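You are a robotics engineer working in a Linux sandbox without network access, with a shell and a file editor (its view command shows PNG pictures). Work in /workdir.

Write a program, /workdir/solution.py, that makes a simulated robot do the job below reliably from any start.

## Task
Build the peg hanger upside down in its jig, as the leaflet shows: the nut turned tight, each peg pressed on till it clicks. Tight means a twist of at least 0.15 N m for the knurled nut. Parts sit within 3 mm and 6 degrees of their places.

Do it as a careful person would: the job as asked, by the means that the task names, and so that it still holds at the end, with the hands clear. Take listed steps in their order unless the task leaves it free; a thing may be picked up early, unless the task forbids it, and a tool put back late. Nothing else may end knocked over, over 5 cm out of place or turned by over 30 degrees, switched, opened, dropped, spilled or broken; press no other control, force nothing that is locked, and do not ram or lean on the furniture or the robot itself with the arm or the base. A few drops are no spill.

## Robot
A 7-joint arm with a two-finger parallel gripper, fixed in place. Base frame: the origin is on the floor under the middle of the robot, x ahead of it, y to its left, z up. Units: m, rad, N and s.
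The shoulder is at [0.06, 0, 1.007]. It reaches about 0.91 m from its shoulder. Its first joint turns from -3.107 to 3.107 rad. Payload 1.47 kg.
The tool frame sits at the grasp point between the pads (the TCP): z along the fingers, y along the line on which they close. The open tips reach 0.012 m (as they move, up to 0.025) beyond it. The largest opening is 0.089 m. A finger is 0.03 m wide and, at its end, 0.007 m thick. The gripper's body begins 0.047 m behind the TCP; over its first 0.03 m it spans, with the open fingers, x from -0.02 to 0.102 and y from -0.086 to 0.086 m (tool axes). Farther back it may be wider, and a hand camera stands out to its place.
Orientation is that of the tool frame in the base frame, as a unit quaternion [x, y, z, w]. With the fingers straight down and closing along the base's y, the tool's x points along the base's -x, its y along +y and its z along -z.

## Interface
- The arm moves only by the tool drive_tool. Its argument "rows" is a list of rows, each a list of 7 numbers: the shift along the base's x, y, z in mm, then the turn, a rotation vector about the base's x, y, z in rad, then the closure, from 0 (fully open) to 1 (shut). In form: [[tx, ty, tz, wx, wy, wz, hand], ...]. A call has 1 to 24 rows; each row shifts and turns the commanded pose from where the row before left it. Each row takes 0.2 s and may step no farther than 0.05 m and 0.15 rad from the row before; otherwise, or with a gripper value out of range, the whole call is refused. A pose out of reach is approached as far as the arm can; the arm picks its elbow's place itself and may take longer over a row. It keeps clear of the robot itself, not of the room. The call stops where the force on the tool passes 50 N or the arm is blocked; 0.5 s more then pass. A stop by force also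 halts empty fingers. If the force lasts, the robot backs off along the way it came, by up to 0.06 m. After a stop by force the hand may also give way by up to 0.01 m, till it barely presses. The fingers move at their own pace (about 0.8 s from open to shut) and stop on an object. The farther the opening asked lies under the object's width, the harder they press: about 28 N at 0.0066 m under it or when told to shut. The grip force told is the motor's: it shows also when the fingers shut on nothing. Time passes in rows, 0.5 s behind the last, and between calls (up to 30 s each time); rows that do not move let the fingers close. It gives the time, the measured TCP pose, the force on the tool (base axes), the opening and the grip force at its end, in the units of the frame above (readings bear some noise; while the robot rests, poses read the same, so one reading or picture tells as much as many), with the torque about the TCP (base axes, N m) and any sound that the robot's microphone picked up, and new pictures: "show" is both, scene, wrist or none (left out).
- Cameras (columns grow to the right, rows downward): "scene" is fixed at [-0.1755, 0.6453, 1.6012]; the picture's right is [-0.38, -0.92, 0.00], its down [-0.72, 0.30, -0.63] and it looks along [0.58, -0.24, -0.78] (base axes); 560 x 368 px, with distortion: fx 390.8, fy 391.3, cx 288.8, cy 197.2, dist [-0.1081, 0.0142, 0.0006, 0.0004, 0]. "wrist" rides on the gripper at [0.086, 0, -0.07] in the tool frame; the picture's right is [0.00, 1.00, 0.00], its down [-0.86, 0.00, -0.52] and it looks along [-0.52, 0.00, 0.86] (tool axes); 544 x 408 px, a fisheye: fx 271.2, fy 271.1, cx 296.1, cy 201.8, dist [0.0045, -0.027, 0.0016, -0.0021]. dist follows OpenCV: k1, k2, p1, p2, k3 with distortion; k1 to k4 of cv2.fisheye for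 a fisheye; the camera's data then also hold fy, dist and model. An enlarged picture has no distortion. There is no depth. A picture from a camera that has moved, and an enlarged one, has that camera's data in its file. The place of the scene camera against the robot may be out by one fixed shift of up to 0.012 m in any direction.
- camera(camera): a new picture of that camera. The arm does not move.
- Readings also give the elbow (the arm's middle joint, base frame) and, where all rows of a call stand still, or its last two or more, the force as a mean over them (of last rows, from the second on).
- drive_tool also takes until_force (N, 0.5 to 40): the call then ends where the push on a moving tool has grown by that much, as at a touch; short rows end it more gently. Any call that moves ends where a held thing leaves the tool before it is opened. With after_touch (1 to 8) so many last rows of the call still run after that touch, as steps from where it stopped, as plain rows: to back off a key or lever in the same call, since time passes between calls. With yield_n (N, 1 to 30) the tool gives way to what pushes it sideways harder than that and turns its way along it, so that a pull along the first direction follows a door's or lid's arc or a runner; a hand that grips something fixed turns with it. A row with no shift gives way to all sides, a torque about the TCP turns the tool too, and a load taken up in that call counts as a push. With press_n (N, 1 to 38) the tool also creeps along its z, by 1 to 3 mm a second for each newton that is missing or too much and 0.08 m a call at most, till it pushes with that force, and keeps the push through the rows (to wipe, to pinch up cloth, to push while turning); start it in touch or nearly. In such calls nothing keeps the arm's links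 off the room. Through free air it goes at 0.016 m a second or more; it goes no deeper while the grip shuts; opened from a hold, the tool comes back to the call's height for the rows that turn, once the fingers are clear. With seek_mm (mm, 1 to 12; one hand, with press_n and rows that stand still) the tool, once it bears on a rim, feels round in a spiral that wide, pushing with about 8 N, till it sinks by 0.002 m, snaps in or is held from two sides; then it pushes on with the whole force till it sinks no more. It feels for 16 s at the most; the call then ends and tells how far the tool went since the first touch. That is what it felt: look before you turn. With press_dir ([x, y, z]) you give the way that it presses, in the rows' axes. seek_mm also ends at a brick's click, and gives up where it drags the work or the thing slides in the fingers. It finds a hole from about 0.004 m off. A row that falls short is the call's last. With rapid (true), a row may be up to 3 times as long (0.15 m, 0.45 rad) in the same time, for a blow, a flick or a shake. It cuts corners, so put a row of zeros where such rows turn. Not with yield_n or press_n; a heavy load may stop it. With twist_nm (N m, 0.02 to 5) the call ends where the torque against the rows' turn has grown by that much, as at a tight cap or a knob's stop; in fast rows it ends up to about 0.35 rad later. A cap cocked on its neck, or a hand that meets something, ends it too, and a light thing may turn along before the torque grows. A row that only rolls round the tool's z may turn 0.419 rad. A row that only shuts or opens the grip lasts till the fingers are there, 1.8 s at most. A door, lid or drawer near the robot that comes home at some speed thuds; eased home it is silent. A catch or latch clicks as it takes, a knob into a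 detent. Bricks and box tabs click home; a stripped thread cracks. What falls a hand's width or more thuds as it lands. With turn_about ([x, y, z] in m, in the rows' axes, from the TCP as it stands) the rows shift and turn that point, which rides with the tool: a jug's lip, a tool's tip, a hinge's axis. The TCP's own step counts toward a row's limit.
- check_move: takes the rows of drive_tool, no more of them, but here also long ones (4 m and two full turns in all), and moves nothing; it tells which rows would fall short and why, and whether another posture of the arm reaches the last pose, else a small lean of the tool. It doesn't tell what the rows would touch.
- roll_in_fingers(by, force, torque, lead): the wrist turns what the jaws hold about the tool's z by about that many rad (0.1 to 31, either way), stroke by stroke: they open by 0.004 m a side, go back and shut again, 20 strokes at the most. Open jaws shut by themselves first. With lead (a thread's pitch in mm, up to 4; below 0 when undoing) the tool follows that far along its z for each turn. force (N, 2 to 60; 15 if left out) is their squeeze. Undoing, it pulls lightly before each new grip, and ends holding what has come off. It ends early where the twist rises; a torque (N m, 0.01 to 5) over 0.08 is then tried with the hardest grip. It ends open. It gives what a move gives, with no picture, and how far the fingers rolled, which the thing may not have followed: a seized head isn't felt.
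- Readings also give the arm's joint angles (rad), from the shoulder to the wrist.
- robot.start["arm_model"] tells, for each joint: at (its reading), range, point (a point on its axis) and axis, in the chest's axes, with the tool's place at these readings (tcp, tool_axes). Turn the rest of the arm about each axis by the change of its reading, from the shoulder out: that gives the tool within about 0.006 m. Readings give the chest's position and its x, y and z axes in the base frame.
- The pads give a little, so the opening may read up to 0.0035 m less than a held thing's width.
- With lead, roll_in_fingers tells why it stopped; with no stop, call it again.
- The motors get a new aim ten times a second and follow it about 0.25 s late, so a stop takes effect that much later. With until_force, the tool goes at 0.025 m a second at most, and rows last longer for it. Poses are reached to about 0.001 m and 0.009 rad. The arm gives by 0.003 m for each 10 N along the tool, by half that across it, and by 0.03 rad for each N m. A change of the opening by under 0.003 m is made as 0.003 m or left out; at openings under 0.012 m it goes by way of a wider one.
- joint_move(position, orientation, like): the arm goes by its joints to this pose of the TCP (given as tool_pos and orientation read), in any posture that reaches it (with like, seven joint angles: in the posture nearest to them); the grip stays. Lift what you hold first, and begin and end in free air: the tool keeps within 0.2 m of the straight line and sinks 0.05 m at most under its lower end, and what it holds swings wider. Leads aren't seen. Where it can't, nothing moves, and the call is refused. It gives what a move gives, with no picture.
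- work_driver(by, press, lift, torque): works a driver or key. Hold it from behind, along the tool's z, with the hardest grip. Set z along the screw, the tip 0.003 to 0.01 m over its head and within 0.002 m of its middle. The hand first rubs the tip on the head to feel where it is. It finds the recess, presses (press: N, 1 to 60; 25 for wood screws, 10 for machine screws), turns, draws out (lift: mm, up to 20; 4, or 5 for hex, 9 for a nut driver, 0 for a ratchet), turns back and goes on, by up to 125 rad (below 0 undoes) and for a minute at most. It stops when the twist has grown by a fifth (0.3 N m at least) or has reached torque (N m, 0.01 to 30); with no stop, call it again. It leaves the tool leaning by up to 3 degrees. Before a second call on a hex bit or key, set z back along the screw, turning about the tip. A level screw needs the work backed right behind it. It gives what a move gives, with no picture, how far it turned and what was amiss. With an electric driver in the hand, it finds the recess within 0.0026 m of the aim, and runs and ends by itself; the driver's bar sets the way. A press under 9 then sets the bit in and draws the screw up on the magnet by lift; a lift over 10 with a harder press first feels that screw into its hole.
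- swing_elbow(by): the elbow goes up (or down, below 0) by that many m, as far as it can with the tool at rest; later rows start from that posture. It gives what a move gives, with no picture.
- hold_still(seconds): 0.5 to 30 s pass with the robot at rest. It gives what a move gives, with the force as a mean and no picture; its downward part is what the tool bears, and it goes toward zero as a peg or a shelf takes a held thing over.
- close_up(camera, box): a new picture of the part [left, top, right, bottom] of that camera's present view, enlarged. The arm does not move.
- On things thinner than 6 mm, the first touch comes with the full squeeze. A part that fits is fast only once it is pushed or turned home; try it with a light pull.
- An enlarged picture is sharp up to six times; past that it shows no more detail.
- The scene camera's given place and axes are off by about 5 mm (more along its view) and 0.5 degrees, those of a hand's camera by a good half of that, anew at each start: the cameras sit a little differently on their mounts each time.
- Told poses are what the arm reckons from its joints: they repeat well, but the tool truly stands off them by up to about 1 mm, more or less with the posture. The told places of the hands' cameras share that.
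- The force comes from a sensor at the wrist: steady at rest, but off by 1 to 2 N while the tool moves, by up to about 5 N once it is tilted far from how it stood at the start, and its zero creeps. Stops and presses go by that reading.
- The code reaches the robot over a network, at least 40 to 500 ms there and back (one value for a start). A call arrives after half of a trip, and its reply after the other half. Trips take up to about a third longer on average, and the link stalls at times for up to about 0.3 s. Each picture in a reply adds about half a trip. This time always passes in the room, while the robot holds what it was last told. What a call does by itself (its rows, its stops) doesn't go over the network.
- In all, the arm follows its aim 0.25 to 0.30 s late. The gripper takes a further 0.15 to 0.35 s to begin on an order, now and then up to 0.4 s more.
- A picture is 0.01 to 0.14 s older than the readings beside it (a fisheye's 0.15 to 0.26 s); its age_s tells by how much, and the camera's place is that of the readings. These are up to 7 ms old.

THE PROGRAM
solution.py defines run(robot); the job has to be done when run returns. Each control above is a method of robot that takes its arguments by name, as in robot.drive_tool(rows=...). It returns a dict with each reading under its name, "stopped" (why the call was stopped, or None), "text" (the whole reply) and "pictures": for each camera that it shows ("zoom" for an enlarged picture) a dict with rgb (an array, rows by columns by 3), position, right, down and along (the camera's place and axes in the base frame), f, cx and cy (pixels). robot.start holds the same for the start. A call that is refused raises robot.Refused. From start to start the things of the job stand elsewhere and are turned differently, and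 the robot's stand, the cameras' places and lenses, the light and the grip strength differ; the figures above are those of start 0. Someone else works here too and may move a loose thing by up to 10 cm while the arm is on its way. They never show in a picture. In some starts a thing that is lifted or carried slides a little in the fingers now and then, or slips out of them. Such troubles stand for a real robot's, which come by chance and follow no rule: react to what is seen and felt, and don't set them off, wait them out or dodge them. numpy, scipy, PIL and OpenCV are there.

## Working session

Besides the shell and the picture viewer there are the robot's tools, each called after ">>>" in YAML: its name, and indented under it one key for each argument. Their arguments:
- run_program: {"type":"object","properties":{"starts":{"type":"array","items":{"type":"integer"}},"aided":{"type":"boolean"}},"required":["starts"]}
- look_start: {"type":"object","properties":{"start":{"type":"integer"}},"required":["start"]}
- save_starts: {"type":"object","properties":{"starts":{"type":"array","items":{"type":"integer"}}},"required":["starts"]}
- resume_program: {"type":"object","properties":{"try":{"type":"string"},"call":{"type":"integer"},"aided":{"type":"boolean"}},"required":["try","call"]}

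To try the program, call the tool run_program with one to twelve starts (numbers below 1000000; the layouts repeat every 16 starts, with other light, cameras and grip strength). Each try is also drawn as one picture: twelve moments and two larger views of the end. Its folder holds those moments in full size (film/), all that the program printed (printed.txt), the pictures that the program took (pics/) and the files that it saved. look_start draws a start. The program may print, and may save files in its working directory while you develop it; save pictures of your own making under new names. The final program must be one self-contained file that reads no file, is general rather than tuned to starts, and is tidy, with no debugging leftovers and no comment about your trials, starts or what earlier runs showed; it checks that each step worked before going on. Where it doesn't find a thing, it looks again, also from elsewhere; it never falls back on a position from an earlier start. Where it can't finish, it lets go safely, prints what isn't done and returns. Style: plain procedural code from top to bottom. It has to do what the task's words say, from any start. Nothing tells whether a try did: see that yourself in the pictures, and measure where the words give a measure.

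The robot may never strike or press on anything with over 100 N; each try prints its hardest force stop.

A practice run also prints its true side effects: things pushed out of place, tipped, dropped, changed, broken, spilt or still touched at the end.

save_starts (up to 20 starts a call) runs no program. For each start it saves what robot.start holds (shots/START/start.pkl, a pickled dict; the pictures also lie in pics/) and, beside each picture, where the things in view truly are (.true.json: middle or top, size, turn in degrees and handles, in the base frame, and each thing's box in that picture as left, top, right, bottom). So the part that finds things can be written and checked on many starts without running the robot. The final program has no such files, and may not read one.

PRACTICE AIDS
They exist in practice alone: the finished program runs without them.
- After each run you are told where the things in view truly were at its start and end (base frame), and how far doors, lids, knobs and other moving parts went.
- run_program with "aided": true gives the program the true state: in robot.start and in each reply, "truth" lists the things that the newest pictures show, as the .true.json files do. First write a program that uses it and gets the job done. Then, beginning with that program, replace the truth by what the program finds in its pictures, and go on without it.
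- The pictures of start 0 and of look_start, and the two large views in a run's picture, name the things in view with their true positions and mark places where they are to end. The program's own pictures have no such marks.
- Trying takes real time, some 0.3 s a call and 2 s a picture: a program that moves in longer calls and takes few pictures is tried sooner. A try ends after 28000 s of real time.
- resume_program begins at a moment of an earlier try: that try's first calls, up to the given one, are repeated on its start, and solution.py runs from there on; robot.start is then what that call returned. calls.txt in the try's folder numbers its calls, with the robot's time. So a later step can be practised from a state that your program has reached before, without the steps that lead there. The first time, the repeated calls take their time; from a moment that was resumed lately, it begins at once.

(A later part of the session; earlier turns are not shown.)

```bash
cd /workdir && cat dev/p1_geom.py dev/p0_dbg.py dev/p3_move.py
```

```text
"""Build the peg hanger upside down in its jig: hub, eight arms, clamp disc, nut, eight pegs.

Parts are found by colour and then measured by fitting their edges to enlarged wrist pictures.
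Lengths are in mm, angles in rad, and a pose is a 4 x 4 matrix.
"""
import re
from types import SimpleNamespace

import cv2
import numpy as np
from numpy.linalg import inv, norm
from scipy.optimize import least_squares
from scipy.spatial.transform import Rotation

# The robot.
SHOULDER = np.array([60.0, 0.0, 1007.0])
FULL_OPENING = 89.0
TIP = 25.0                      # nearly shut fingers end this far beyond the TCP
LENS = np.array([86.0, 0.0, -70.0])
REST = (0, 0, 0, 0, 0, 0)       # a row that stands still
OPPONENTS = np.float32([[1 / 3, 1, 1], [1 / 3, 0, -2], [1 / 3, -1, 1]])     # from red, green and blue

# The kit. A part's origin lies under it; the hook's is on its flange and an arm's under its eye.
BOARD_SIZE = (730.0, 300.0, 18.0)
LEAFLET_FOOT = 180.0            # beyond the board's middle
LEAFLET_WIDTH = 460.0
FLANGE_HEIGHT = 58.0            # over the board
STEM_TOP = 45.0                 # over the flange
RING_RADII = (109.0, 138.0)
PIN_RADIUS = 26.0
HUB_FLOOR = 4.1
ARM_LENGTH = 99.1
ARM_HEIGHT = 13.5
ARM_SWEEP = np.radians(15.0)    # from a slot's direction to the line from eye to stud
THREAD_PITCH = 1.25
NUT_SEAT = 35.0                 # over the flange
NUT_TORQUE = 0.25               # N m

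S = SimpleNamespace()           # what is known of the robot and the work


class Setback(Exception):
    """A step went wrong and may be tried again."""


class GiveUp(Exception):
    """The job cannot be finished."""


# ---------------------------------------------------------------- poses

def pose(place=(0, 0, 0), turn=(0, 0, 0)):
    T = np.eye(4)
    T[:3, :3] = Rotation.from_rotvec(turn).as_matrix()
    T[:3, 3] = place
    return T


def level(place, yaw=0.0):
    return pose(place, (0, 0, yaw))


def apply(T, points):
    return np.asarray(points, float) @ T[:3, :3].T + T[:3, 3]


def offset(T):
    return np.r_[T[:3, 3], Rotation.from_matrix(T[:3, :3]).as_rotvec()]


def raised(T, by):
    return pose((0, 0, by)) @ T


def wrap(angle, period=2 * np.pi):
    return (angle + period / 2) % period - period / 2


def yaw_of(T):
    return np.arctan2(T[1, 0], T[0, 0])


def tilt_of(T):
    return np.arccos(np.clip(T[2, 2], -1, 1))


def along(angle):
    return np.array([np.cos(angle), np.sin(angle), 0.0])


def hand_pose(place, heading, lean=(0, 0, 0)):
    """The fingers point down and the camera's side faces `heading`; then the hand leans."""
    return pose(place, lean) @ level((0, 0, 0), heading) @ np.diag([1.0, -1, -1, 1])


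def hand_angles(T):
    """The heading and the lean of a hand pose."""
    axis = np.cross((0, 0, -1), T[:3, 2])
    lean = axis / (norm(axis) + 1e-12) * np.arccos(np.clip(-T[2, 2], -1, 1))
    return yaw_of(pose(turn=-lean) @ T), lean


def bearing(place):
    return np.arctan2(place[1] - SHOULDER[1], place[0] - SHOULDER[0])


def within_reach(T):
    """Whether the wrist of a hand at T leaves the elbow a little bent."""
    to_wrist = apply(T, (0, 0, -247)) - SHOULDER
    axial = to_wrist @ T[:3, 2]
    return np.hypot(axial, norm(to_wrist - axial * T[:3, 2]) - 76) < 632


# ---------------------------------------------------------------- shapes

def lathe(profile, at=(0, 0), sides=24):
    """Rings of a turned solid from its (radius, height) profile."""
    a = np.arange(sides) * 2 * np.pi / sides
    return np.array([np.c_[at[0] + r * np.cos(a), at[1] + r * np.sin(a), np.full(sides, z)]
                     for r, z in profile])


def stack(levels):
    """Rings of a solid with rectangular sections (x from, x to, y from, y to, z), lowest first."""
    return np.array([[(x1, y0, z), (x1, y1, z), (x0, y1, z), (x0, y0, z)]
                     for x0, x1, y0, y1, z in levels], float)


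def inside(quads, normals, points):
    """Which points lie within some solids, by the faces that a ray from each point crosses."""
    ray = np.array([0.137, 0.291, 0.947])
    depth = np.zeros(len(points))
    for quad, normal in zip(quads, normals):
        way = np.sign(round(normal @ ray, 6))
        sides = way * np.cross(np.roll(quad, -1, 0) - quad, ray)
        within = (points @ sides.T - (sides * quad).sum(1) <= 1e-9).all(1)
        depth += way * (within & (way * (quad[0] - points) @ normal > 0))
    return depth > 0.5


def shape(solids, spacing=1.0):
    """The faces of some solids, and points along the edges that lie on their outside."""
    faces, edges = [], []
    for V in solids:
        hollow = np.allclose(V[0], V[-1])
        if hollow:
            V = np.concatenate([V, V[1:2]])
        else:
            V = np.concatenate([[V[0] * 0 + V[0].mean(0)], V, [V[-1] * 0 + V[-1].mean(0)]])
        W = np.roll(V, -1, 1)
        q = np.stack([V[:-1], W[:-1], W[1:], V[1:]], 2)
        n = np.cross(q[:, :, 2] - q[:, :, 0], q[:, :, 3] - q[:, :, 1])
        n /= norm(n, axis=2, keepdims=True) + 1e-12
        faces.append((q[int(hollow):].reshape(-1, 4, 3), n[int(hollow):].reshape(-1, 3)))
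        for edge in ((V[1:-1], W[1:-1], n[:-1], n[1:]), (V[:-1], V[1:], np.roll(n, 1, 1), n)):
            edges.append([x.reshape(-1, 3) for x in edge])
    quads, normals = map(np.concatenate, zip(*faces))
    a, b, n1, n2 = map(np.concatenate, zip(*edges))
    length = norm(b - a, axis=1)
    count = np.maximum(1, np.round(length / spacing)).astype(int)
    count *= (length > 0.2) & ((n1 * n2).sum(1) < 0.9999)
    e = np.repeat(np.arange(len(a)), count)
    share = np.concatenate([(np.arange(c) + 0.5) / c for c in count if c])
    points = a[e] + share[:, None] * (b - a)[e]
    probes = np.vstack([points + 0.3 * n1[e] - 0.05 * n2[e], points + 0.3 * n2[e] - 0.05 * n1[e]])
    outer = ~inside(quads, normals, probes).reshape(2, -1).any(0)
    e = e[outer]
    return SimpleNamespace(quads=quads, normals=normals, points=points[outer], n1=n1[e], n2=n2[e],
                           tangents=(b - a)[e] / length[e, None])


def arm_line(x):
    """The middle of an arm's top at these distances along the line from eye to stud."""
    s = np.asarray(x, float) / ARM_LENGTH
    bow = s * (1 - s) * np.polyval([5.5, -4.4, 3.9, 38.7], 2 * s - 1)
    return np.stack([s * ARM_LENGTH, -bow, 0 * s + ARM_HEIGHT], -1)


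def hook_solids():
    return [lathe([(20.1, -0.5), (20.1, 0)], sides=48),
            stack([(-5, 5, -5, 5, -0.2), (-5, 5, -5, 5, 20.1), (-3.5, 3.5, -3.5, 3.5, 21.6)]),
            lathe([(4, 20), (4, 42.4), (3, 44.8)])]


def hub_solids():
    boss = lathe([(1, 0.1), (13.05, 0.1), (13.05, 32.5), (1, 32.5), (1, 0.1)], sides=32)
    bore = boss[[0, 3, 4], :, :2]
    boss[[0, 3, 4], :, :2] = bore * 5.3 / np.abs(bore).max(2, keepdims=True)
    wall = []
    for z, gap, inner in ((1, 4.25, 34.4), (11.3, 4.25, 34.4), (13, 5.55, 34.9)):
        end = np.pi / 8 - np.arcsin(gap / 42.0)
        y = (inner * np.sin(np.pi / 8) - gap) / np.cos(np.pi / 8)
        wall.append([42.0 * along(a) + (0, 0, z) for a in np.linspace(-end, end, 7)]
                    + [(inner, y, z), (inner, -y, z)])
    solids = [lathe([(12, 0), (42.0, 0), (42.0, 3.45), (12, 3.45), (12, 0)], sides=64), boss]
    for a in np.arange(8) * np.pi / 4:
        solids.append(lathe([(2.75, 1), (2.75, 14), (1.9, 15.2)], PIN_RADIUS * along(a), 16))
        solids.append(apply(level((0, 0, 0), a + np.pi / 8), wall))
    return solids


def arm_solids():
    x = np.linspace(4, ARM_LENGTH - 4, 24)
    side = np.cross((0, 0, 1), arm_line(x + 0.1) - arm_line(x - 0.1))
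    side *= 4.0 / norm(side, axis=1, keepdims=True)
    top, drop = arm_line(x), (0, 0, ARM_HEIGHT)
    return [np.stack([top - side - drop, top + side - drop, top + side, top - side], 1),
            lathe([(2.9, 0), (7.5, 0), (7.5, 13.5), (2.9, 13.5), (2.9, 0)]),
            lathe([(7, 0), (7, 13.5), (2.8, 13.5), (2.8, 20.9), (1.95, 22)], (ARM_LENGTH, 0))]


def disc_solids():
    return [lathe([(13.25, 1.7), (42, 1.7), (42, 2.4), (17.5, 2.4), (17.5, 16.9), (13.25, 16.9),
                   (13.25, 1.7)], sides=48)]


def nut_solids():
    knurl = lathe([(16.5, 0), (16.5, 12.6)], sides=32)
    knurl[:, 1::2, :2] *= 0.955
    return [knurl, lathe([(15.7, 1), (15.7, 13.2), (14.1, 15.6)], sides=32)]


def peg_solids():
    jaw = stack([(x0, x1, -5.97, 5.97, z) for x0, x1, z in (
        (8.55, 11.4, 14.2), (4.05, 8.7, 35.7), (0.2, 8.7, 36.2), (0.2, 8.1, 52.5), (0.2, 6.0, 67.3),
        (3.25, 3.35, 70.15))])
    return [jaw, jaw * (-1, -1, 1), lathe([(6.85, 0), (6.85, 8.3), (1.75, 10.7), (1.75, 35.7)])]


def finger_solids(opening):
    """A hull round the fingers and their links, in the tool's frame."""
    y = opening / 2
    tip = TIP + 1 - 13 * (opening / FULL_OPENING) ** 3
    solids = [stack([(-x, x, y - 0.8, y + out, -70), (-x, x, y - 0.8, y + out, tip - back)])
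              for x, out, back in ((16.5, 8.5, 0), (16.5, 15, 11), (21, 30, 34))]
    return solids + [s * (-1, -1, 1) for s in solids] + [stack([(-20, 45, -70, 70, -90), (-20, 45, -70, 70, -45)])]


def circle(radius, z, count=12):
    return lathe([(radius, z)], sides=count)[0]


def make_kit():
    """Each part's shape, its colour, and points that show that colour (on) or do not (off)."""
    x = np.linspace(0, ARM_LENGTH, 12)
    beside = [arm_line(x) + (0, y, -5) for y in (-13, 13)]
    ends = [(-16, 0, 8), (ARM_LENGTH + 16, 0, 8)] * 2
    table = {
        'hook': (hook_solids(), 'grey', circle(14, 0), circle(27, 0), np.pi / 2),
        'hub': (hub_solids(), 'grey', np.vstack([circle(36, 8), circle(20, 8)]), circle(49, 6), np.pi / 2),
        'arm': (arm_solids(), 'grey', arm_line(x), np.vstack(beside + [ends]), 2 * np.pi),
        'disc': (disc_solids(), 'teal', circle(37, 2), circle(47, 2), np.pi / 8),
        'nut': (nut_solids(), 'grey', circle(11, 12), circle(23, 8), np.pi / 8),
        'peg': (peg_solids(), 'pink', np.vstack([circle(4, z, 4) for z in (4, 45, 56, 66)]),
                np.array([(0, 0, -14), (0, 0, 88)], float), np.pi)}
    kit = {}
    for kind, (solids, colour, on, off, period) in table.items():
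        kit[kind] = shape(solids)
        vars(kit[kind]).update(colour=colour, on=on, off=off, period=period,
                               middle=(on.min(0) + on.max(0)) / 2)
    return kit


# ---- development aids
import os, time, pickle
SHORT = False
np.set_printoptions(precision=2, suppress=True, linewidth=200)
DBG = SimpleNamespace(n=0, k=0, t0=time.time(), views=[], calls=0, quiet=False)
def dbg(*a):
    if DBG.quiet:
        if DBG.quiet == 2: print(*[round(float(x), 2) if isinstance(x, (float, np.floating)) else x for x in a])
        return
    with open('log.txt', 'a') as f:
        print(f'[{S.reply["time_s"]:6.1f}|v{DBG.n}]' if hasattr(S, 'reply') else '', *[round(float(x), 2) if isinstance(x, (float, np.floating)) else x for x in a], flush=True, file=f)
def dbg_reply(r):
    extra = r['text'].split('chest axes')[1].split('\n', 1)[1:]
    if extra and 'as much as was asked' not in extra[0] or any(w in r['text'] for w in ('sound', 'click', 'thud', 'crack')):
        dbg('  REPLY', [l for l in r['text'].split('\n') if not l.startswith(('time_s', 'tool_pos', 'orientation', 'chest', 'joint', 'elbow'))])
    if r['elbow'][2] < 1.13: dbg('  LOW ELBOW', r['elbow'], r['joint angles'])
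def dbg_view(view):
    DBG.n += 1; view.n = DBG.n
    os.makedirs('dbg', exist_ok=True)
    meta = {k: getattr(view, k) for k in ('f', 'centre', 'camera', 'dist', 'tool', 'told', 'n')}
    meta.update(opening=S.opening, time=S.reply['time_s'], state={k: v for k, v in vars(S).items() if k not in ('robot', 'kit', 'reply')})
    pickle.dump(meta, open(f'dbg/v{DBG.n:03d}.pkl', 'wb'))
def dbg_fit(view, kind, guess, T, share, points, clear, gaps, others):
    if DBG.quiet or not hasattr(view, 'n'): return
    with open('dbg/fits.pkl', 'ab') as f:
        pickle.dump(dict(n=view.n, kind=kind, guess=guess, T=T, share=share, uv=pixels(view, apply(T, points)).astype(np.float32), ok=(clear > .3) & (np.abs(gaps) < .35)), f)
def dbg_trouble():
    try: S.robot.camera(camera='wrist')
    except Exception as e: print(e)


# ---------------------------------------------------------------- moving

def note(reply):
    """Take in the readings of a reply."""
    S.tool = pose(1000 * np.array(reply['tool_pos']), Rotation.from_quat(reply['orientation']).as_rotvec())
    S.opening = 1000 * reply['grip_width']
    S.roll = -reply['joint angles'][6]
    S.clicked |= bool(re.search('heard:.*(snap|click)', reply['text']))
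    S.reply = reply  #DBG
    S.force = np.array(reply['ft_force'])  #DBG
    dbg_reply(reply)  #DBG
    return reply['stopped']


def rows_between(start, goal, heading, step):
    """Rows from one hand pose to another, the way round that the last joint allows."""
    lean, (new_heading, new_lean) = hand_angles(start)[1], hand_angles(goal)
    turn = wrap(new_heading - heading)
    twist = heading + turn - bearing(goal[:3, 3])
    if abs(twist) > np.pi + (0.3 if abs(turn) < 0.4 else 0):
        turn -= np.sign(twist) * 2 * np.pi
    shift = goal[:3, 3] - start[:3, 3]
    count = int(max(norm(shift) / step, np.hypot(turn, norm(new_lean - lean)) / 0.14)) + 1
    path = [hand_pose((0, 0, 0), heading + s * turn, lean + s * (new_lean - lean))[:3, :3]
            for s in np.linspace(0, 1, count + 1)]
    rows = [[*shift / count, *Rotation.from_matrix(b @ a.T).as_rotvec()] for a, b in zip(path, path[1:])]
    return rows, heading + turn


def drive(rows, **how):
    """Run rows with the present grip. Gives the reason if they were stopped."""
    for first in range(0, len(rows), 24):
        batch = [[float(v) for v in (*row, S.closure)] for row in rows[first:first + 24]]
        stopped = note(S.robot.drive_tool(rows=batch, **how))
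        if S.held is not None and (S.opening < 3 or 'left the tool' in str(stopped)):
            S.aim, S.doubt, S.held = S.tool, (S.tool @ S.held)[:3, 3], None
            raise Setback(f'the {S.kind} slipped out of the fingers')
        if stopped:
            return stopped
    return None


def move(*goals, step=45.0):
    """Drive the hand through poses in free air."""
    heading = bearing(S.aim[:3, 3]) + S.roll
    heading += wrap(hand_angles(S.aim)[0] - heading)
    rows = []
    for start, goal in zip((S.aim, *goals), goals):
        more, heading = rows_between(start, goal, heading, step)
        rows += more
    if norm(rows[-1][:3]) > 4 or norm(rows[-1][3:]) > 0.02:
        rows.append(REST)
    stopped = drive(rows)
    miss = S.tool[:3, 3] - goals[-1][:3, 3]
    S.aim = S.tool if stopped or norm(miss) > 2.5 else pose(0.25 * miss) @ goals[-1]
    if norm(miss) > 2.5: dbg('   MISS', miss, stopped)  #DBG
    if stopped or norm(miss) > 8:
        raise Setback(f'the arm did not get there ({stopped})')


def feel(shift, force, step):
    """Shift the hand until it meets a force. Gives whether it did."""
    shift = np.asarray(shift, float)
    count = min(24, int(norm(shift) / step) + 1)
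    stopped = drive([[*shift / count, 0, 0, 0]] * count, until_force=force)
    if stopped:
        shift = shift * (shift @ (S.tool - S.aim)[:3, 3]) / (shift @ shift)
    S.aim = S.tool if stopped and 'measured' in stopped else pose(shift) @ S.aim
    return bool(stopped)


def seek(force):
    """Feel round on a rim until the held part drops in."""
    drive([REST] * 3, press_n=force, seek_mm=3)
    S.aim = S.tool
    dbg('   SEEK', S.reply['text'].split('chest axes')[1][50:])  #DBG


def set_opening(opening):
    S.closure = float(np.clip(1 - opening / FULL_OPENING, 0, 1))
    drive([REST])


def overhead(hand):
    """A hand pose, raised if need be until the hand and its load pass over everything on the board."""
    hang = TIP + 3
    if S.held is not None:
        hang = max(hang, apply(S.held, S.kit[S.kind].points)[:, 2].max())
    return raised(hand, max(0, S.skyline + hang + 16 - hand[2, 3]))


def travel(goal, opening=None):
    """Go up, across, and down to the goal."""
    if opening is not None:
        S.closure = 1 - opening / FULL_OPENING
    move(*[overhead(T) for T in (S.aim, goal) if overhead(T)[2, 3] > T[2, 3] + 1], goal)


def line_up(goal):
    """Go to a pose and trim it until the held part stands plumb over its place."""
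    trim = np.zeros(3)
    for _ in range(3):
        move(pose(trim) @ goal)
        miss = ((goal - S.tool) @ S.held)[:3, 3] * (1, 1, 0)
        dbg('   line_up miss', miss)  #DBG
        if norm(miss) < 0.6:
            break
        trim += 0.55 * miss


def let_go(rise):
    """Open a little and draw the fingers off what they held."""
    S.held = None
    set_opening(S.opening + 14)
    move(S.aim @ pose((0, 0, -rise)), step=15)


def pulled_in(hand):
    """A hand pose, brought nearer to the robot if it is out of reach."""
    for _ in range(60):
        if not within_reach(hand):
            hand = pose(-5 * along(bearing(hand[:3, 3]))) @ hand
    return hand
```

```bash
cd /workdir && cat dev/p2_see.py
```

```text
# ---------------------------------------------------------------- pictures

def camera_pose(picture):
    T = np.eye(4)
    T[:3] = np.c_[picture['right'], picture['down'], picture['along'], 1000 * picture['position']]
    return T


def view_of(picture):
    """A picture with its camera. `image` holds brightness, redness and pinkness, all logarithmic."""
    rgb = cv2.GaussianBlur(picture['rgb'].astype(np.float32), (0, 0), 0.9) + 12
    return SimpleNamespace(rgb=rgb, image=np.log(rgb) @ OPPONENTS, f=picture['f'], camera=camera_pose(picture),
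                           centre=np.array([picture['cx'], picture['cy']]), dist=picture.get('dist', (0, 0)),
                           slopes=None)


def photograph(place, radius):
    """An enlarged wrist picture of all within `radius` of a place."""
    lens = S.robot.start['pictures']['wrist']
    x, y, z = apply(inv(S.tool @ S.mount @ S.lens), place)
    off = np.hypot(x, y) + 1e-9
    middle = np.array([x, y]) / off * np.arctan2(off, z) * lens['f'] + (lens['cx'], lens['cy'])
    half = max(lens['f'] * np.arctan(radius / np.hypot(off, z)), 40)
    size = np.array(lens['rgb'].shape[1::-1])
    middle = np.clip(middle, 20, size - 20)
    box = np.r_[np.maximum(middle - half, 0), np.minimum(middle + half, size)]
    view = view_of(S.robot.close_up(camera='wrist', box=[int(v) for v in box])['pictures']['zoom'])
    view.tool, view.told = S.tool, inv(S.tool) @ view.camera
    view.camera = view.tool @ S.mount @ view.told
    view.fingers = (shape(finger_solids(S.opening), 50), view.tool)
    dbg_view(view)  #DBG
    return view


def pixels(view, points):
    C = apply(inv(view.camera), points)
    xy = C[..., :2] / np.maximum(C[..., 2:], 1)
    r2 = np.minimum((xy ** 2).sum(-1, keepdims=True), 4)
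    return view.centre + view.f * xy * (1 + view.dist[0] * r2 + view.dist[1] * r2 ** 2)


def sample(image, uv, outside=0.0):
    flat = uv.reshape(-1, 2).astype(np.float32)
    rows = np.resize(flat, (len(flat) // 1000 + 1, 1000, 2))
    values = cv2.remap(image, rows, None, cv2.INTER_LINEAR, borderValue=outside)
    return values.reshape(-1, *image.shape[2:])[:len(flat)].reshape(uv.shape[:-1] + image.shape[2:])


def colour_mask(view, colour):
    """How much each pixel shows a colour, judged against the wood in the same picture."""
    bright, red, pink = cv2.GaussianBlur(view.image, (0, 0), 1).transpose(2, 0, 1)
    wooden = (red > 0.22) & (red < 1.0) & (np.abs(pink + 0.15) < 0.2)
    wood = np.median(red[wooden]) if wooden.mean() > 0.03 else 0.55
    margin = {'wood': np.minimum(0.25 - np.abs(red - wood), 0.2 - np.abs(pink + 0.15)),
              'grey': np.minimum(np.minimum(wood - 0.3 - red, red + 0.6), 2 * (0.2 - np.abs(pink))),
              'teal': wood - 1.05 - red,
              'pink': pink - 0.3}[colour]
    return np.clip(0.5 + margin / 0.15, 0, 1).astype(np.float32)


# ---------------------------------------------------------------- fitting shapes to pictures

def hidden(model, T, eye, points):
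    """Which points the model at T hides from the eye."""
    eye, points = apply(inv(T), eye), apply(inv(T), points)
    quads, rays = model.quads - eye, points - eye
    height = (model.normals * quads[:, 0]).sum(1)
    quads, normals, height = quads[height < 0], model.normals[height < 0], height[height < 0]
    hit = rays @ normals.T * (1 - 0.8 / norm(rays, axis=1))[:, None] < height
    for k in range(4):
        hit &= rays @ np.cross(quads[:, k], quads[:, (k + 1) % 4]).T <= 1e-9
    return hit.any(1)


def outline(view, model, T, others):
    """The model's edge points that the camera should see, and their directions in the picture."""
    eye = view.camera[:3, 3]
    rays = model.points - apply(inv(T), eye)
    front1, front2 = (rays * model.n1).sum(1) < 0, (rays * model.n2).sum(1) < 0
    crease = (model.n1 * model.n2).sum(1) < 0.82
    uv = pixels(view, apply(T, model.points))
    framed = (uv > 4).all(1) & (uv < np.array(view.image.shape[1::-1]) - 5).all(1)
    k = np.flatnonzero(framed & ((front1 != front2) | (crease & front1)))
    for other, at in [view.fingers, (model, T), *others]:
        k = k[~hidden(other, at, eye, apply(T, model.points[k]))]
    way = pixels(view, apply(T, model.points[k] + 0.1 * model.tangents[k])) - uv[k]
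    return model.points[k], way / (norm(way, axis=1, keepdims=True) + 1e-9)


def match_edges(view, T, points, way, reach):
    """Search `reach` mm across each edge. Gives the planes of sight through what was found
    (normals in the camera's frame), how far off that lay, and how clear it was."""
    world = apply(T, points)
    uv, across = pixels(view, world), way[:, ::-1] * (1, -1)
    scale = apply(inv(view.camera), world)[:, 2] / view.f
    span = max(3, round(reach / np.median(scale)))
    steps = np.arange(-span - 2, span + 2.1, 0.5)
    line = uv[:, None] + steps[:, None] * across[:, None]
    line = np.clip(line, 2, np.array(view.image.shape[1::-1]) - 3)
    profile = sum(sample(view.rgb, line + t * way[:, None]) for t in (-2, 0, 2))
    profile = profile / profile.mean(1, keepdims=True) @ (OPPONENTS * (1, 1.5, 0.9))
    rise = norm(profile[:, 4:] - profile[:, :-4], axis=2)
    steps, mid = steps[3:-3], rise[:, 1:-1]
    merit = ((mid >= rise[:, :-2]) & (mid > rise[:, 2:])) * np.minimum(mid, 0.15) ** 0.7 \
        * (1 + 0.3 * np.minimum(mid, 1)) * np.exp(-0.5 * (steps / (0.6 * span)) ** 2)
    i, j = np.arange(len(uv)), merit.argmax(1)
    a, b, c = rise[i, j], rise[i, j + 1], rise[i, j + 2]
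    shift = steps[j] + np.clip(0.25 * (a - c) / np.minimum(a - 2 * b + c, -1e-6), -0.5, 0.5)
    clear = np.clip((b - 0.02) / 0.08, 0, 1) * (merit.max(1) > 0)
    found = (uv + shift[:, None] * across - view.centre) / view.f
    return np.c_[across, -(across * found).sum(1)], shift * scale, clear


def snap(view, model, T, others, ranges, frame):
    """The pose that lies best on the picture's edges, on a grid of shifts and turns in a frame's axes."""
    if view.slopes is None:
        gx, gy = (cv2.Sobel(view.image, cv2.CV_32F, *d, scale=1 / 8) * np.float32((1, 1.5, 0.9))
                  for d in ((1, 0), (0, 1)))
        view.slopes = [np.minimum(norm(gy * np.float32(np.cos(a)) - gx * np.float32(np.sin(a)), axis=2), 0.05)
                       for a in np.arange(8) * np.pi / 8]
    points, way = outline(view, model, T, others)
    if len(points) < 20:
        return T, -1.0
    thin = len(points) // 200 + 1
    points, way = apply(inv(frame) @ T, points[::thin]), way[::thin]
    lever = np.percentile(norm(points, axis=1), 80)
    spans = np.multiply(ranges, (1, 1, 1, lever, lever, lever))
    pitch = 0.7
    while np.prod(2 * np.ceil(spans / pitch) + 1) > 5000:
        pitch *= 1.1
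    axes = [np.linspace(-r, r, 2 * int(n) + 1) for r, n in zip(ranges, np.ceil(spans / pitch))]
    grid = np.stack(np.meshgrid(*axes), -1).reshape(-1, 6)
    turns = Rotation.from_rotvec(grid[:, 3:]).as_matrix().transpose(0, 2, 1)
    blur = max(0.5, 0.5 * pitch * view.f / norm(apply(frame, points.mean(0)) - view.camera[:3, 3]))
    bins = np.round(np.arctan2(way[:, 1], way[:, 0]) / (np.pi / 8)).astype(int) % 8
    score = 0
    for b in set(bins):
        contrast = cv2.GaussianBlur(view.slopes[b] - 0.7 * view.slopes[(b + 4) % 8], (0, 0), blur)
        score += sample(contrast, pixels(view, apply(frame, points[bins == b] @ turns + grid[:, None, :3]))).sum(1)
    best = grid[score.argmax()]
    return frame @ pose(best[:3], best[3:]) @ inv(frame) @ T, score.max() / len(points)


def fit(view, kind, guess, give, others=(), search=None, frame=None):
    """Fit a part to a picture. `give` says how far it may lie off the guess along and about the axes of
    `frame`, or its own. Gives the pose and the share of its visible edges that the picture bears out."""
    model = S.kit[kind]
    frame = guess @ pose(model.middle) if frame is None else frame
    T = guess if search is None else snap(view, model, guess, others, search, frame)[0]
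    stiffness = np.diag(1 / np.square(give))
    share = 0.0
    for step, reach in enumerate((1.6, 1.2, 1.0, 0.8, 0.6, 0.6, 0.6)):
        if step in (0, 3):
            points, way = outline(view, model, T, others)
        if len(points) < 20:
            return T, 0.0
        planes, gaps, clear = match_edges(view, T, points, way, reach)
        grain = max(0.25, norm(middle_of(kind, T) - view.camera[:3, 3]) / view.f)
        weights = clear / (1 + (gaps / max(0.35 * reach, grain)) ** 2) * 40 / len(points) / grain ** 2
        normals = planes @ (inv(view.camera) @ frame)[:3, :3]
        J = np.c_[normals, np.cross(apply(inv(frame) @ T, points), normals)]
        d = np.linalg.solve(J.T * weights @ J + stiffness,
                            J.T @ (weights * gaps) - stiffness @ offset(inv(frame) @ T @ inv(guess) @ frame))
        T = frame @ pose(d[:3], d[3:]) @ inv(frame) @ T
        share = np.mean(np.minimum(2 * clear, 1) * (np.abs(gaps) < 1.2 * grain))
    dbg_fit(view, kind, guess, T, share, points, clear, gaps, others)  #DBG
    return T, share


def colour_score(view, mask, model, poses):
    """How well a colour mask agrees with a part at each of these poses, from -1 to 1."""
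    on, off = (sample(mask, pixels(view, p @ poses[:, :3, :3].transpose(0, 2, 1) + poses[:, None, :3, 3]),
                      outside).mean(1) for p, outside in ((model.on, 0.0), (model.off, 0.5)))
    return on - (0.25 if model.colour == 'pink' else 1) * off


def patch(centre, radius):
    """A level grid of places round a centre."""
    axis = np.arange(-radius, radius + 1, 2.0)
    return np.stack(np.meshgrid(axis, axis, [0]), -1).reshape(-1, 3) + centre


def candidates(view, kind, places):
    """Poses at which the colours suggest a part that stands over one of the places."""
    model = S.kit[kind]
    mask = colour_mask(view, model.colour)
    poses = []
    for yaw in np.arange(0, 2 * np.pi, 0.07) if kind == 'arm' else [0.0]:
        T = level((0, 0, 0), yaw) @ pose(-model.middle * (1, 1, 0))
        keep = places
        for point in model.on[[0, -1, len(model.on) // 2]]:
            keep = keep[sample(mask, pixels(view, keep + apply(T, point))) > 0.3]
        poses.append(np.tile(T, (len(keep), 1, 1)))
        poses[-1][:, :3, 3] += keep
    poses = np.concatenate(poses)
    batches = np.array_split(poses, len(poses) // 20000 + 1)
    scores = np.concatenate([colour_score(view, mask, model, batch) for batch in batches])
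    middles = poses[:, :3, :3] @ model.middle + poses[:, :3, 3]
    found = []
    while scores.max(initial=0) > 0.55 and len(found) < 16:
        near = norm(middles - middles[scores.argmax()], axis=1) < 16
        ties = np.flatnonzero(near & (scores > scores.max() - 0.02))
        found.append(poses[ties[norm(middles[ties] - middles[ties].mean(0), axis=1).argmin()]])
        scores[near] = 0
    return found


def standing_fit(view, kind, guess, others=()):
    """Fit a part that stands upright within 6 mm of the guess, from several starting poses."""
    model = S.kit[kind]
    if kind == 'arm':
        ranges, nudges = (2, 6, 0, 0, 0, 0.13), [pose((x, 0, 0)) for x in (-4, 0, 4)]
    elif kind == 'disc':
        ranges, nudges = (6, 6, 0, 0, 0, 0), [pose()]
    else:
        ranges, nudges = (6, 6, 0, 0, 0, 0.16), [level((0, 0, 0), a) for a in np.arange(0, model.period, 0.32)]
    starts = [snap(view, model, guess @ nudge, others, ranges, guess @ pose(model.middle)) for nudge in nudges]
    T, share = surest(fit(view, kind, start, (3, 3, 0.3, 0.002, 0.002, ranges[5] + 1e-3), others)
                      for start, _ in sorted(starts, key=lambda result: -result[1])[:3])
    return squared_up(view, kind, T), share


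def surest(results):
    return max(results, key=lambda result: result[1])


def squared_up(view, kind, T):
    """A hub looks alike every eighth of a turn but for its bore: take the turn that suits the bore."""
    if kind != 'hub':
        return T
    return max((T, T @ level((0, 0, 0), np.pi / 4)), key=lambda U: bore_match(view, U))


def bore_match(view, T):
    """How well the rim of a hub's square bore shows in a picture."""
    points, way = outline(view, S.kit['hub'], T, ())
    rim = (np.abs(points[:, :2]).max(1) < 6) & (points[:, 2] > 32)
    if not rim.any():
        return 0.0
    _, gaps, clear = match_edges(view, T, points[rim], way[rim], 0.6)
    return np.mean(clear * np.exp(-(gaps / 0.4) ** 2))


def shows_colour(view, kind, T):
    return colour_score(view, colour_mask(view, S.kit[kind].colour), S.kit[kind], T[None])[0]


def behind_work(view, place):
    """Whether the camera sees a place past something that is already built."""
    eye = view.camera[:3, 3]
    sight = (place - eye) / norm(place - eye)
    return any(norm(np.cross(apply(T, S.kit[kind].on) - eye, sight), axis=1).min() < 14 for kind, T in S.built)


def detect(view, kind, centre, radius):
    """The loose parts of a kind that stand on the board or the table within `radius` of a centre."""
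    places = patch(centre, radius)
    u, v, _ = apply(inv(S.board), places).T
    places[:, 2] = S.board[2, 3] - BOARD_SIZE[2] * ((np.abs(u) > BOARD_SIZE[0] / 2) | (np.abs(v) > BOARD_SIZE[1] / 2))
    guesses = candidates(view, kind, places[(v < LEAFLET_FOOT) | (np.abs(u) > LEAFLET_WIDTH / 2)])
    fits = [standing_fit(view, kind, guess) for guess in guesses if not behind_work(view, middle_of(kind, guess))]
    found, taken = [], np.full((1, 3), np.inf)
    for T, share in sorted(fits, key=lambda result: -result[1]):
        body = apply(T, S.kit[kind].on)
        apart = norm(body[:, None] - taken, axis=2).min() > 8
        dbg('      cand', kind, middle_of(kind, T), np.degrees(yaw_of(T)), share, shows_colour(view, kind, T))  #DBG
        if apart and share > 0.55 and share + shows_colour(view, kind, T) > 1.42:
            found.append(T)
            taken = np.vstack([taken, body])
    return found


def middle_of(kind, T):
    return apply(T, S.kit[kind].middle)


def board_in_scene(picture):
    """The level pose of the wooden board's middle, from the scene camera."""
    view = view_of(picture)
    wood = 2 * colour_mask(view, 'wood') - 1
    cell = 10
    axis = np.arange(-1200, 1201, cell)
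    x, y = np.meshgrid(*[np.arange(-480, 481, cell)] * 2)
    ground = np.stack(np.meshgrid(axis, axis), -1)
    near = norm(ground - SHOULDER[:2], axis=2) < 850
    best = (-np.inf, None)
    for z in SHOULDER[2] - np.arange(150, 400, 25):
        chart = sample(wood, pixels(view, np.dstack([ground, np.full(near.shape, z)])))
        for yaw in np.arange(0, np.pi, 0.05):
            out = np.maximum(np.abs(x * np.cos(yaw) + y * np.sin(yaw)) - BOARD_SIZE[0] / 2,
                             np.abs(y * np.cos(yaw) - x * np.sin(yaw)) - BOARD_SIZE[1] / 2)
            edge, beyond = (out < 0) & (out > -30), (out > 10) & (out < 50)
            kernel = edge / edge.sum() - beyond / beyond.sum()
            score = np.where(near, cv2.filter2D(chart, -1, kernel, borderType=cv2.BORDER_CONSTANT), -1)
            if score.max() > best[0]:
                best = (score.max(), level((*ground.reshape(-1, 2)[score.argmax()], z), yaw))
    return best[1]
```

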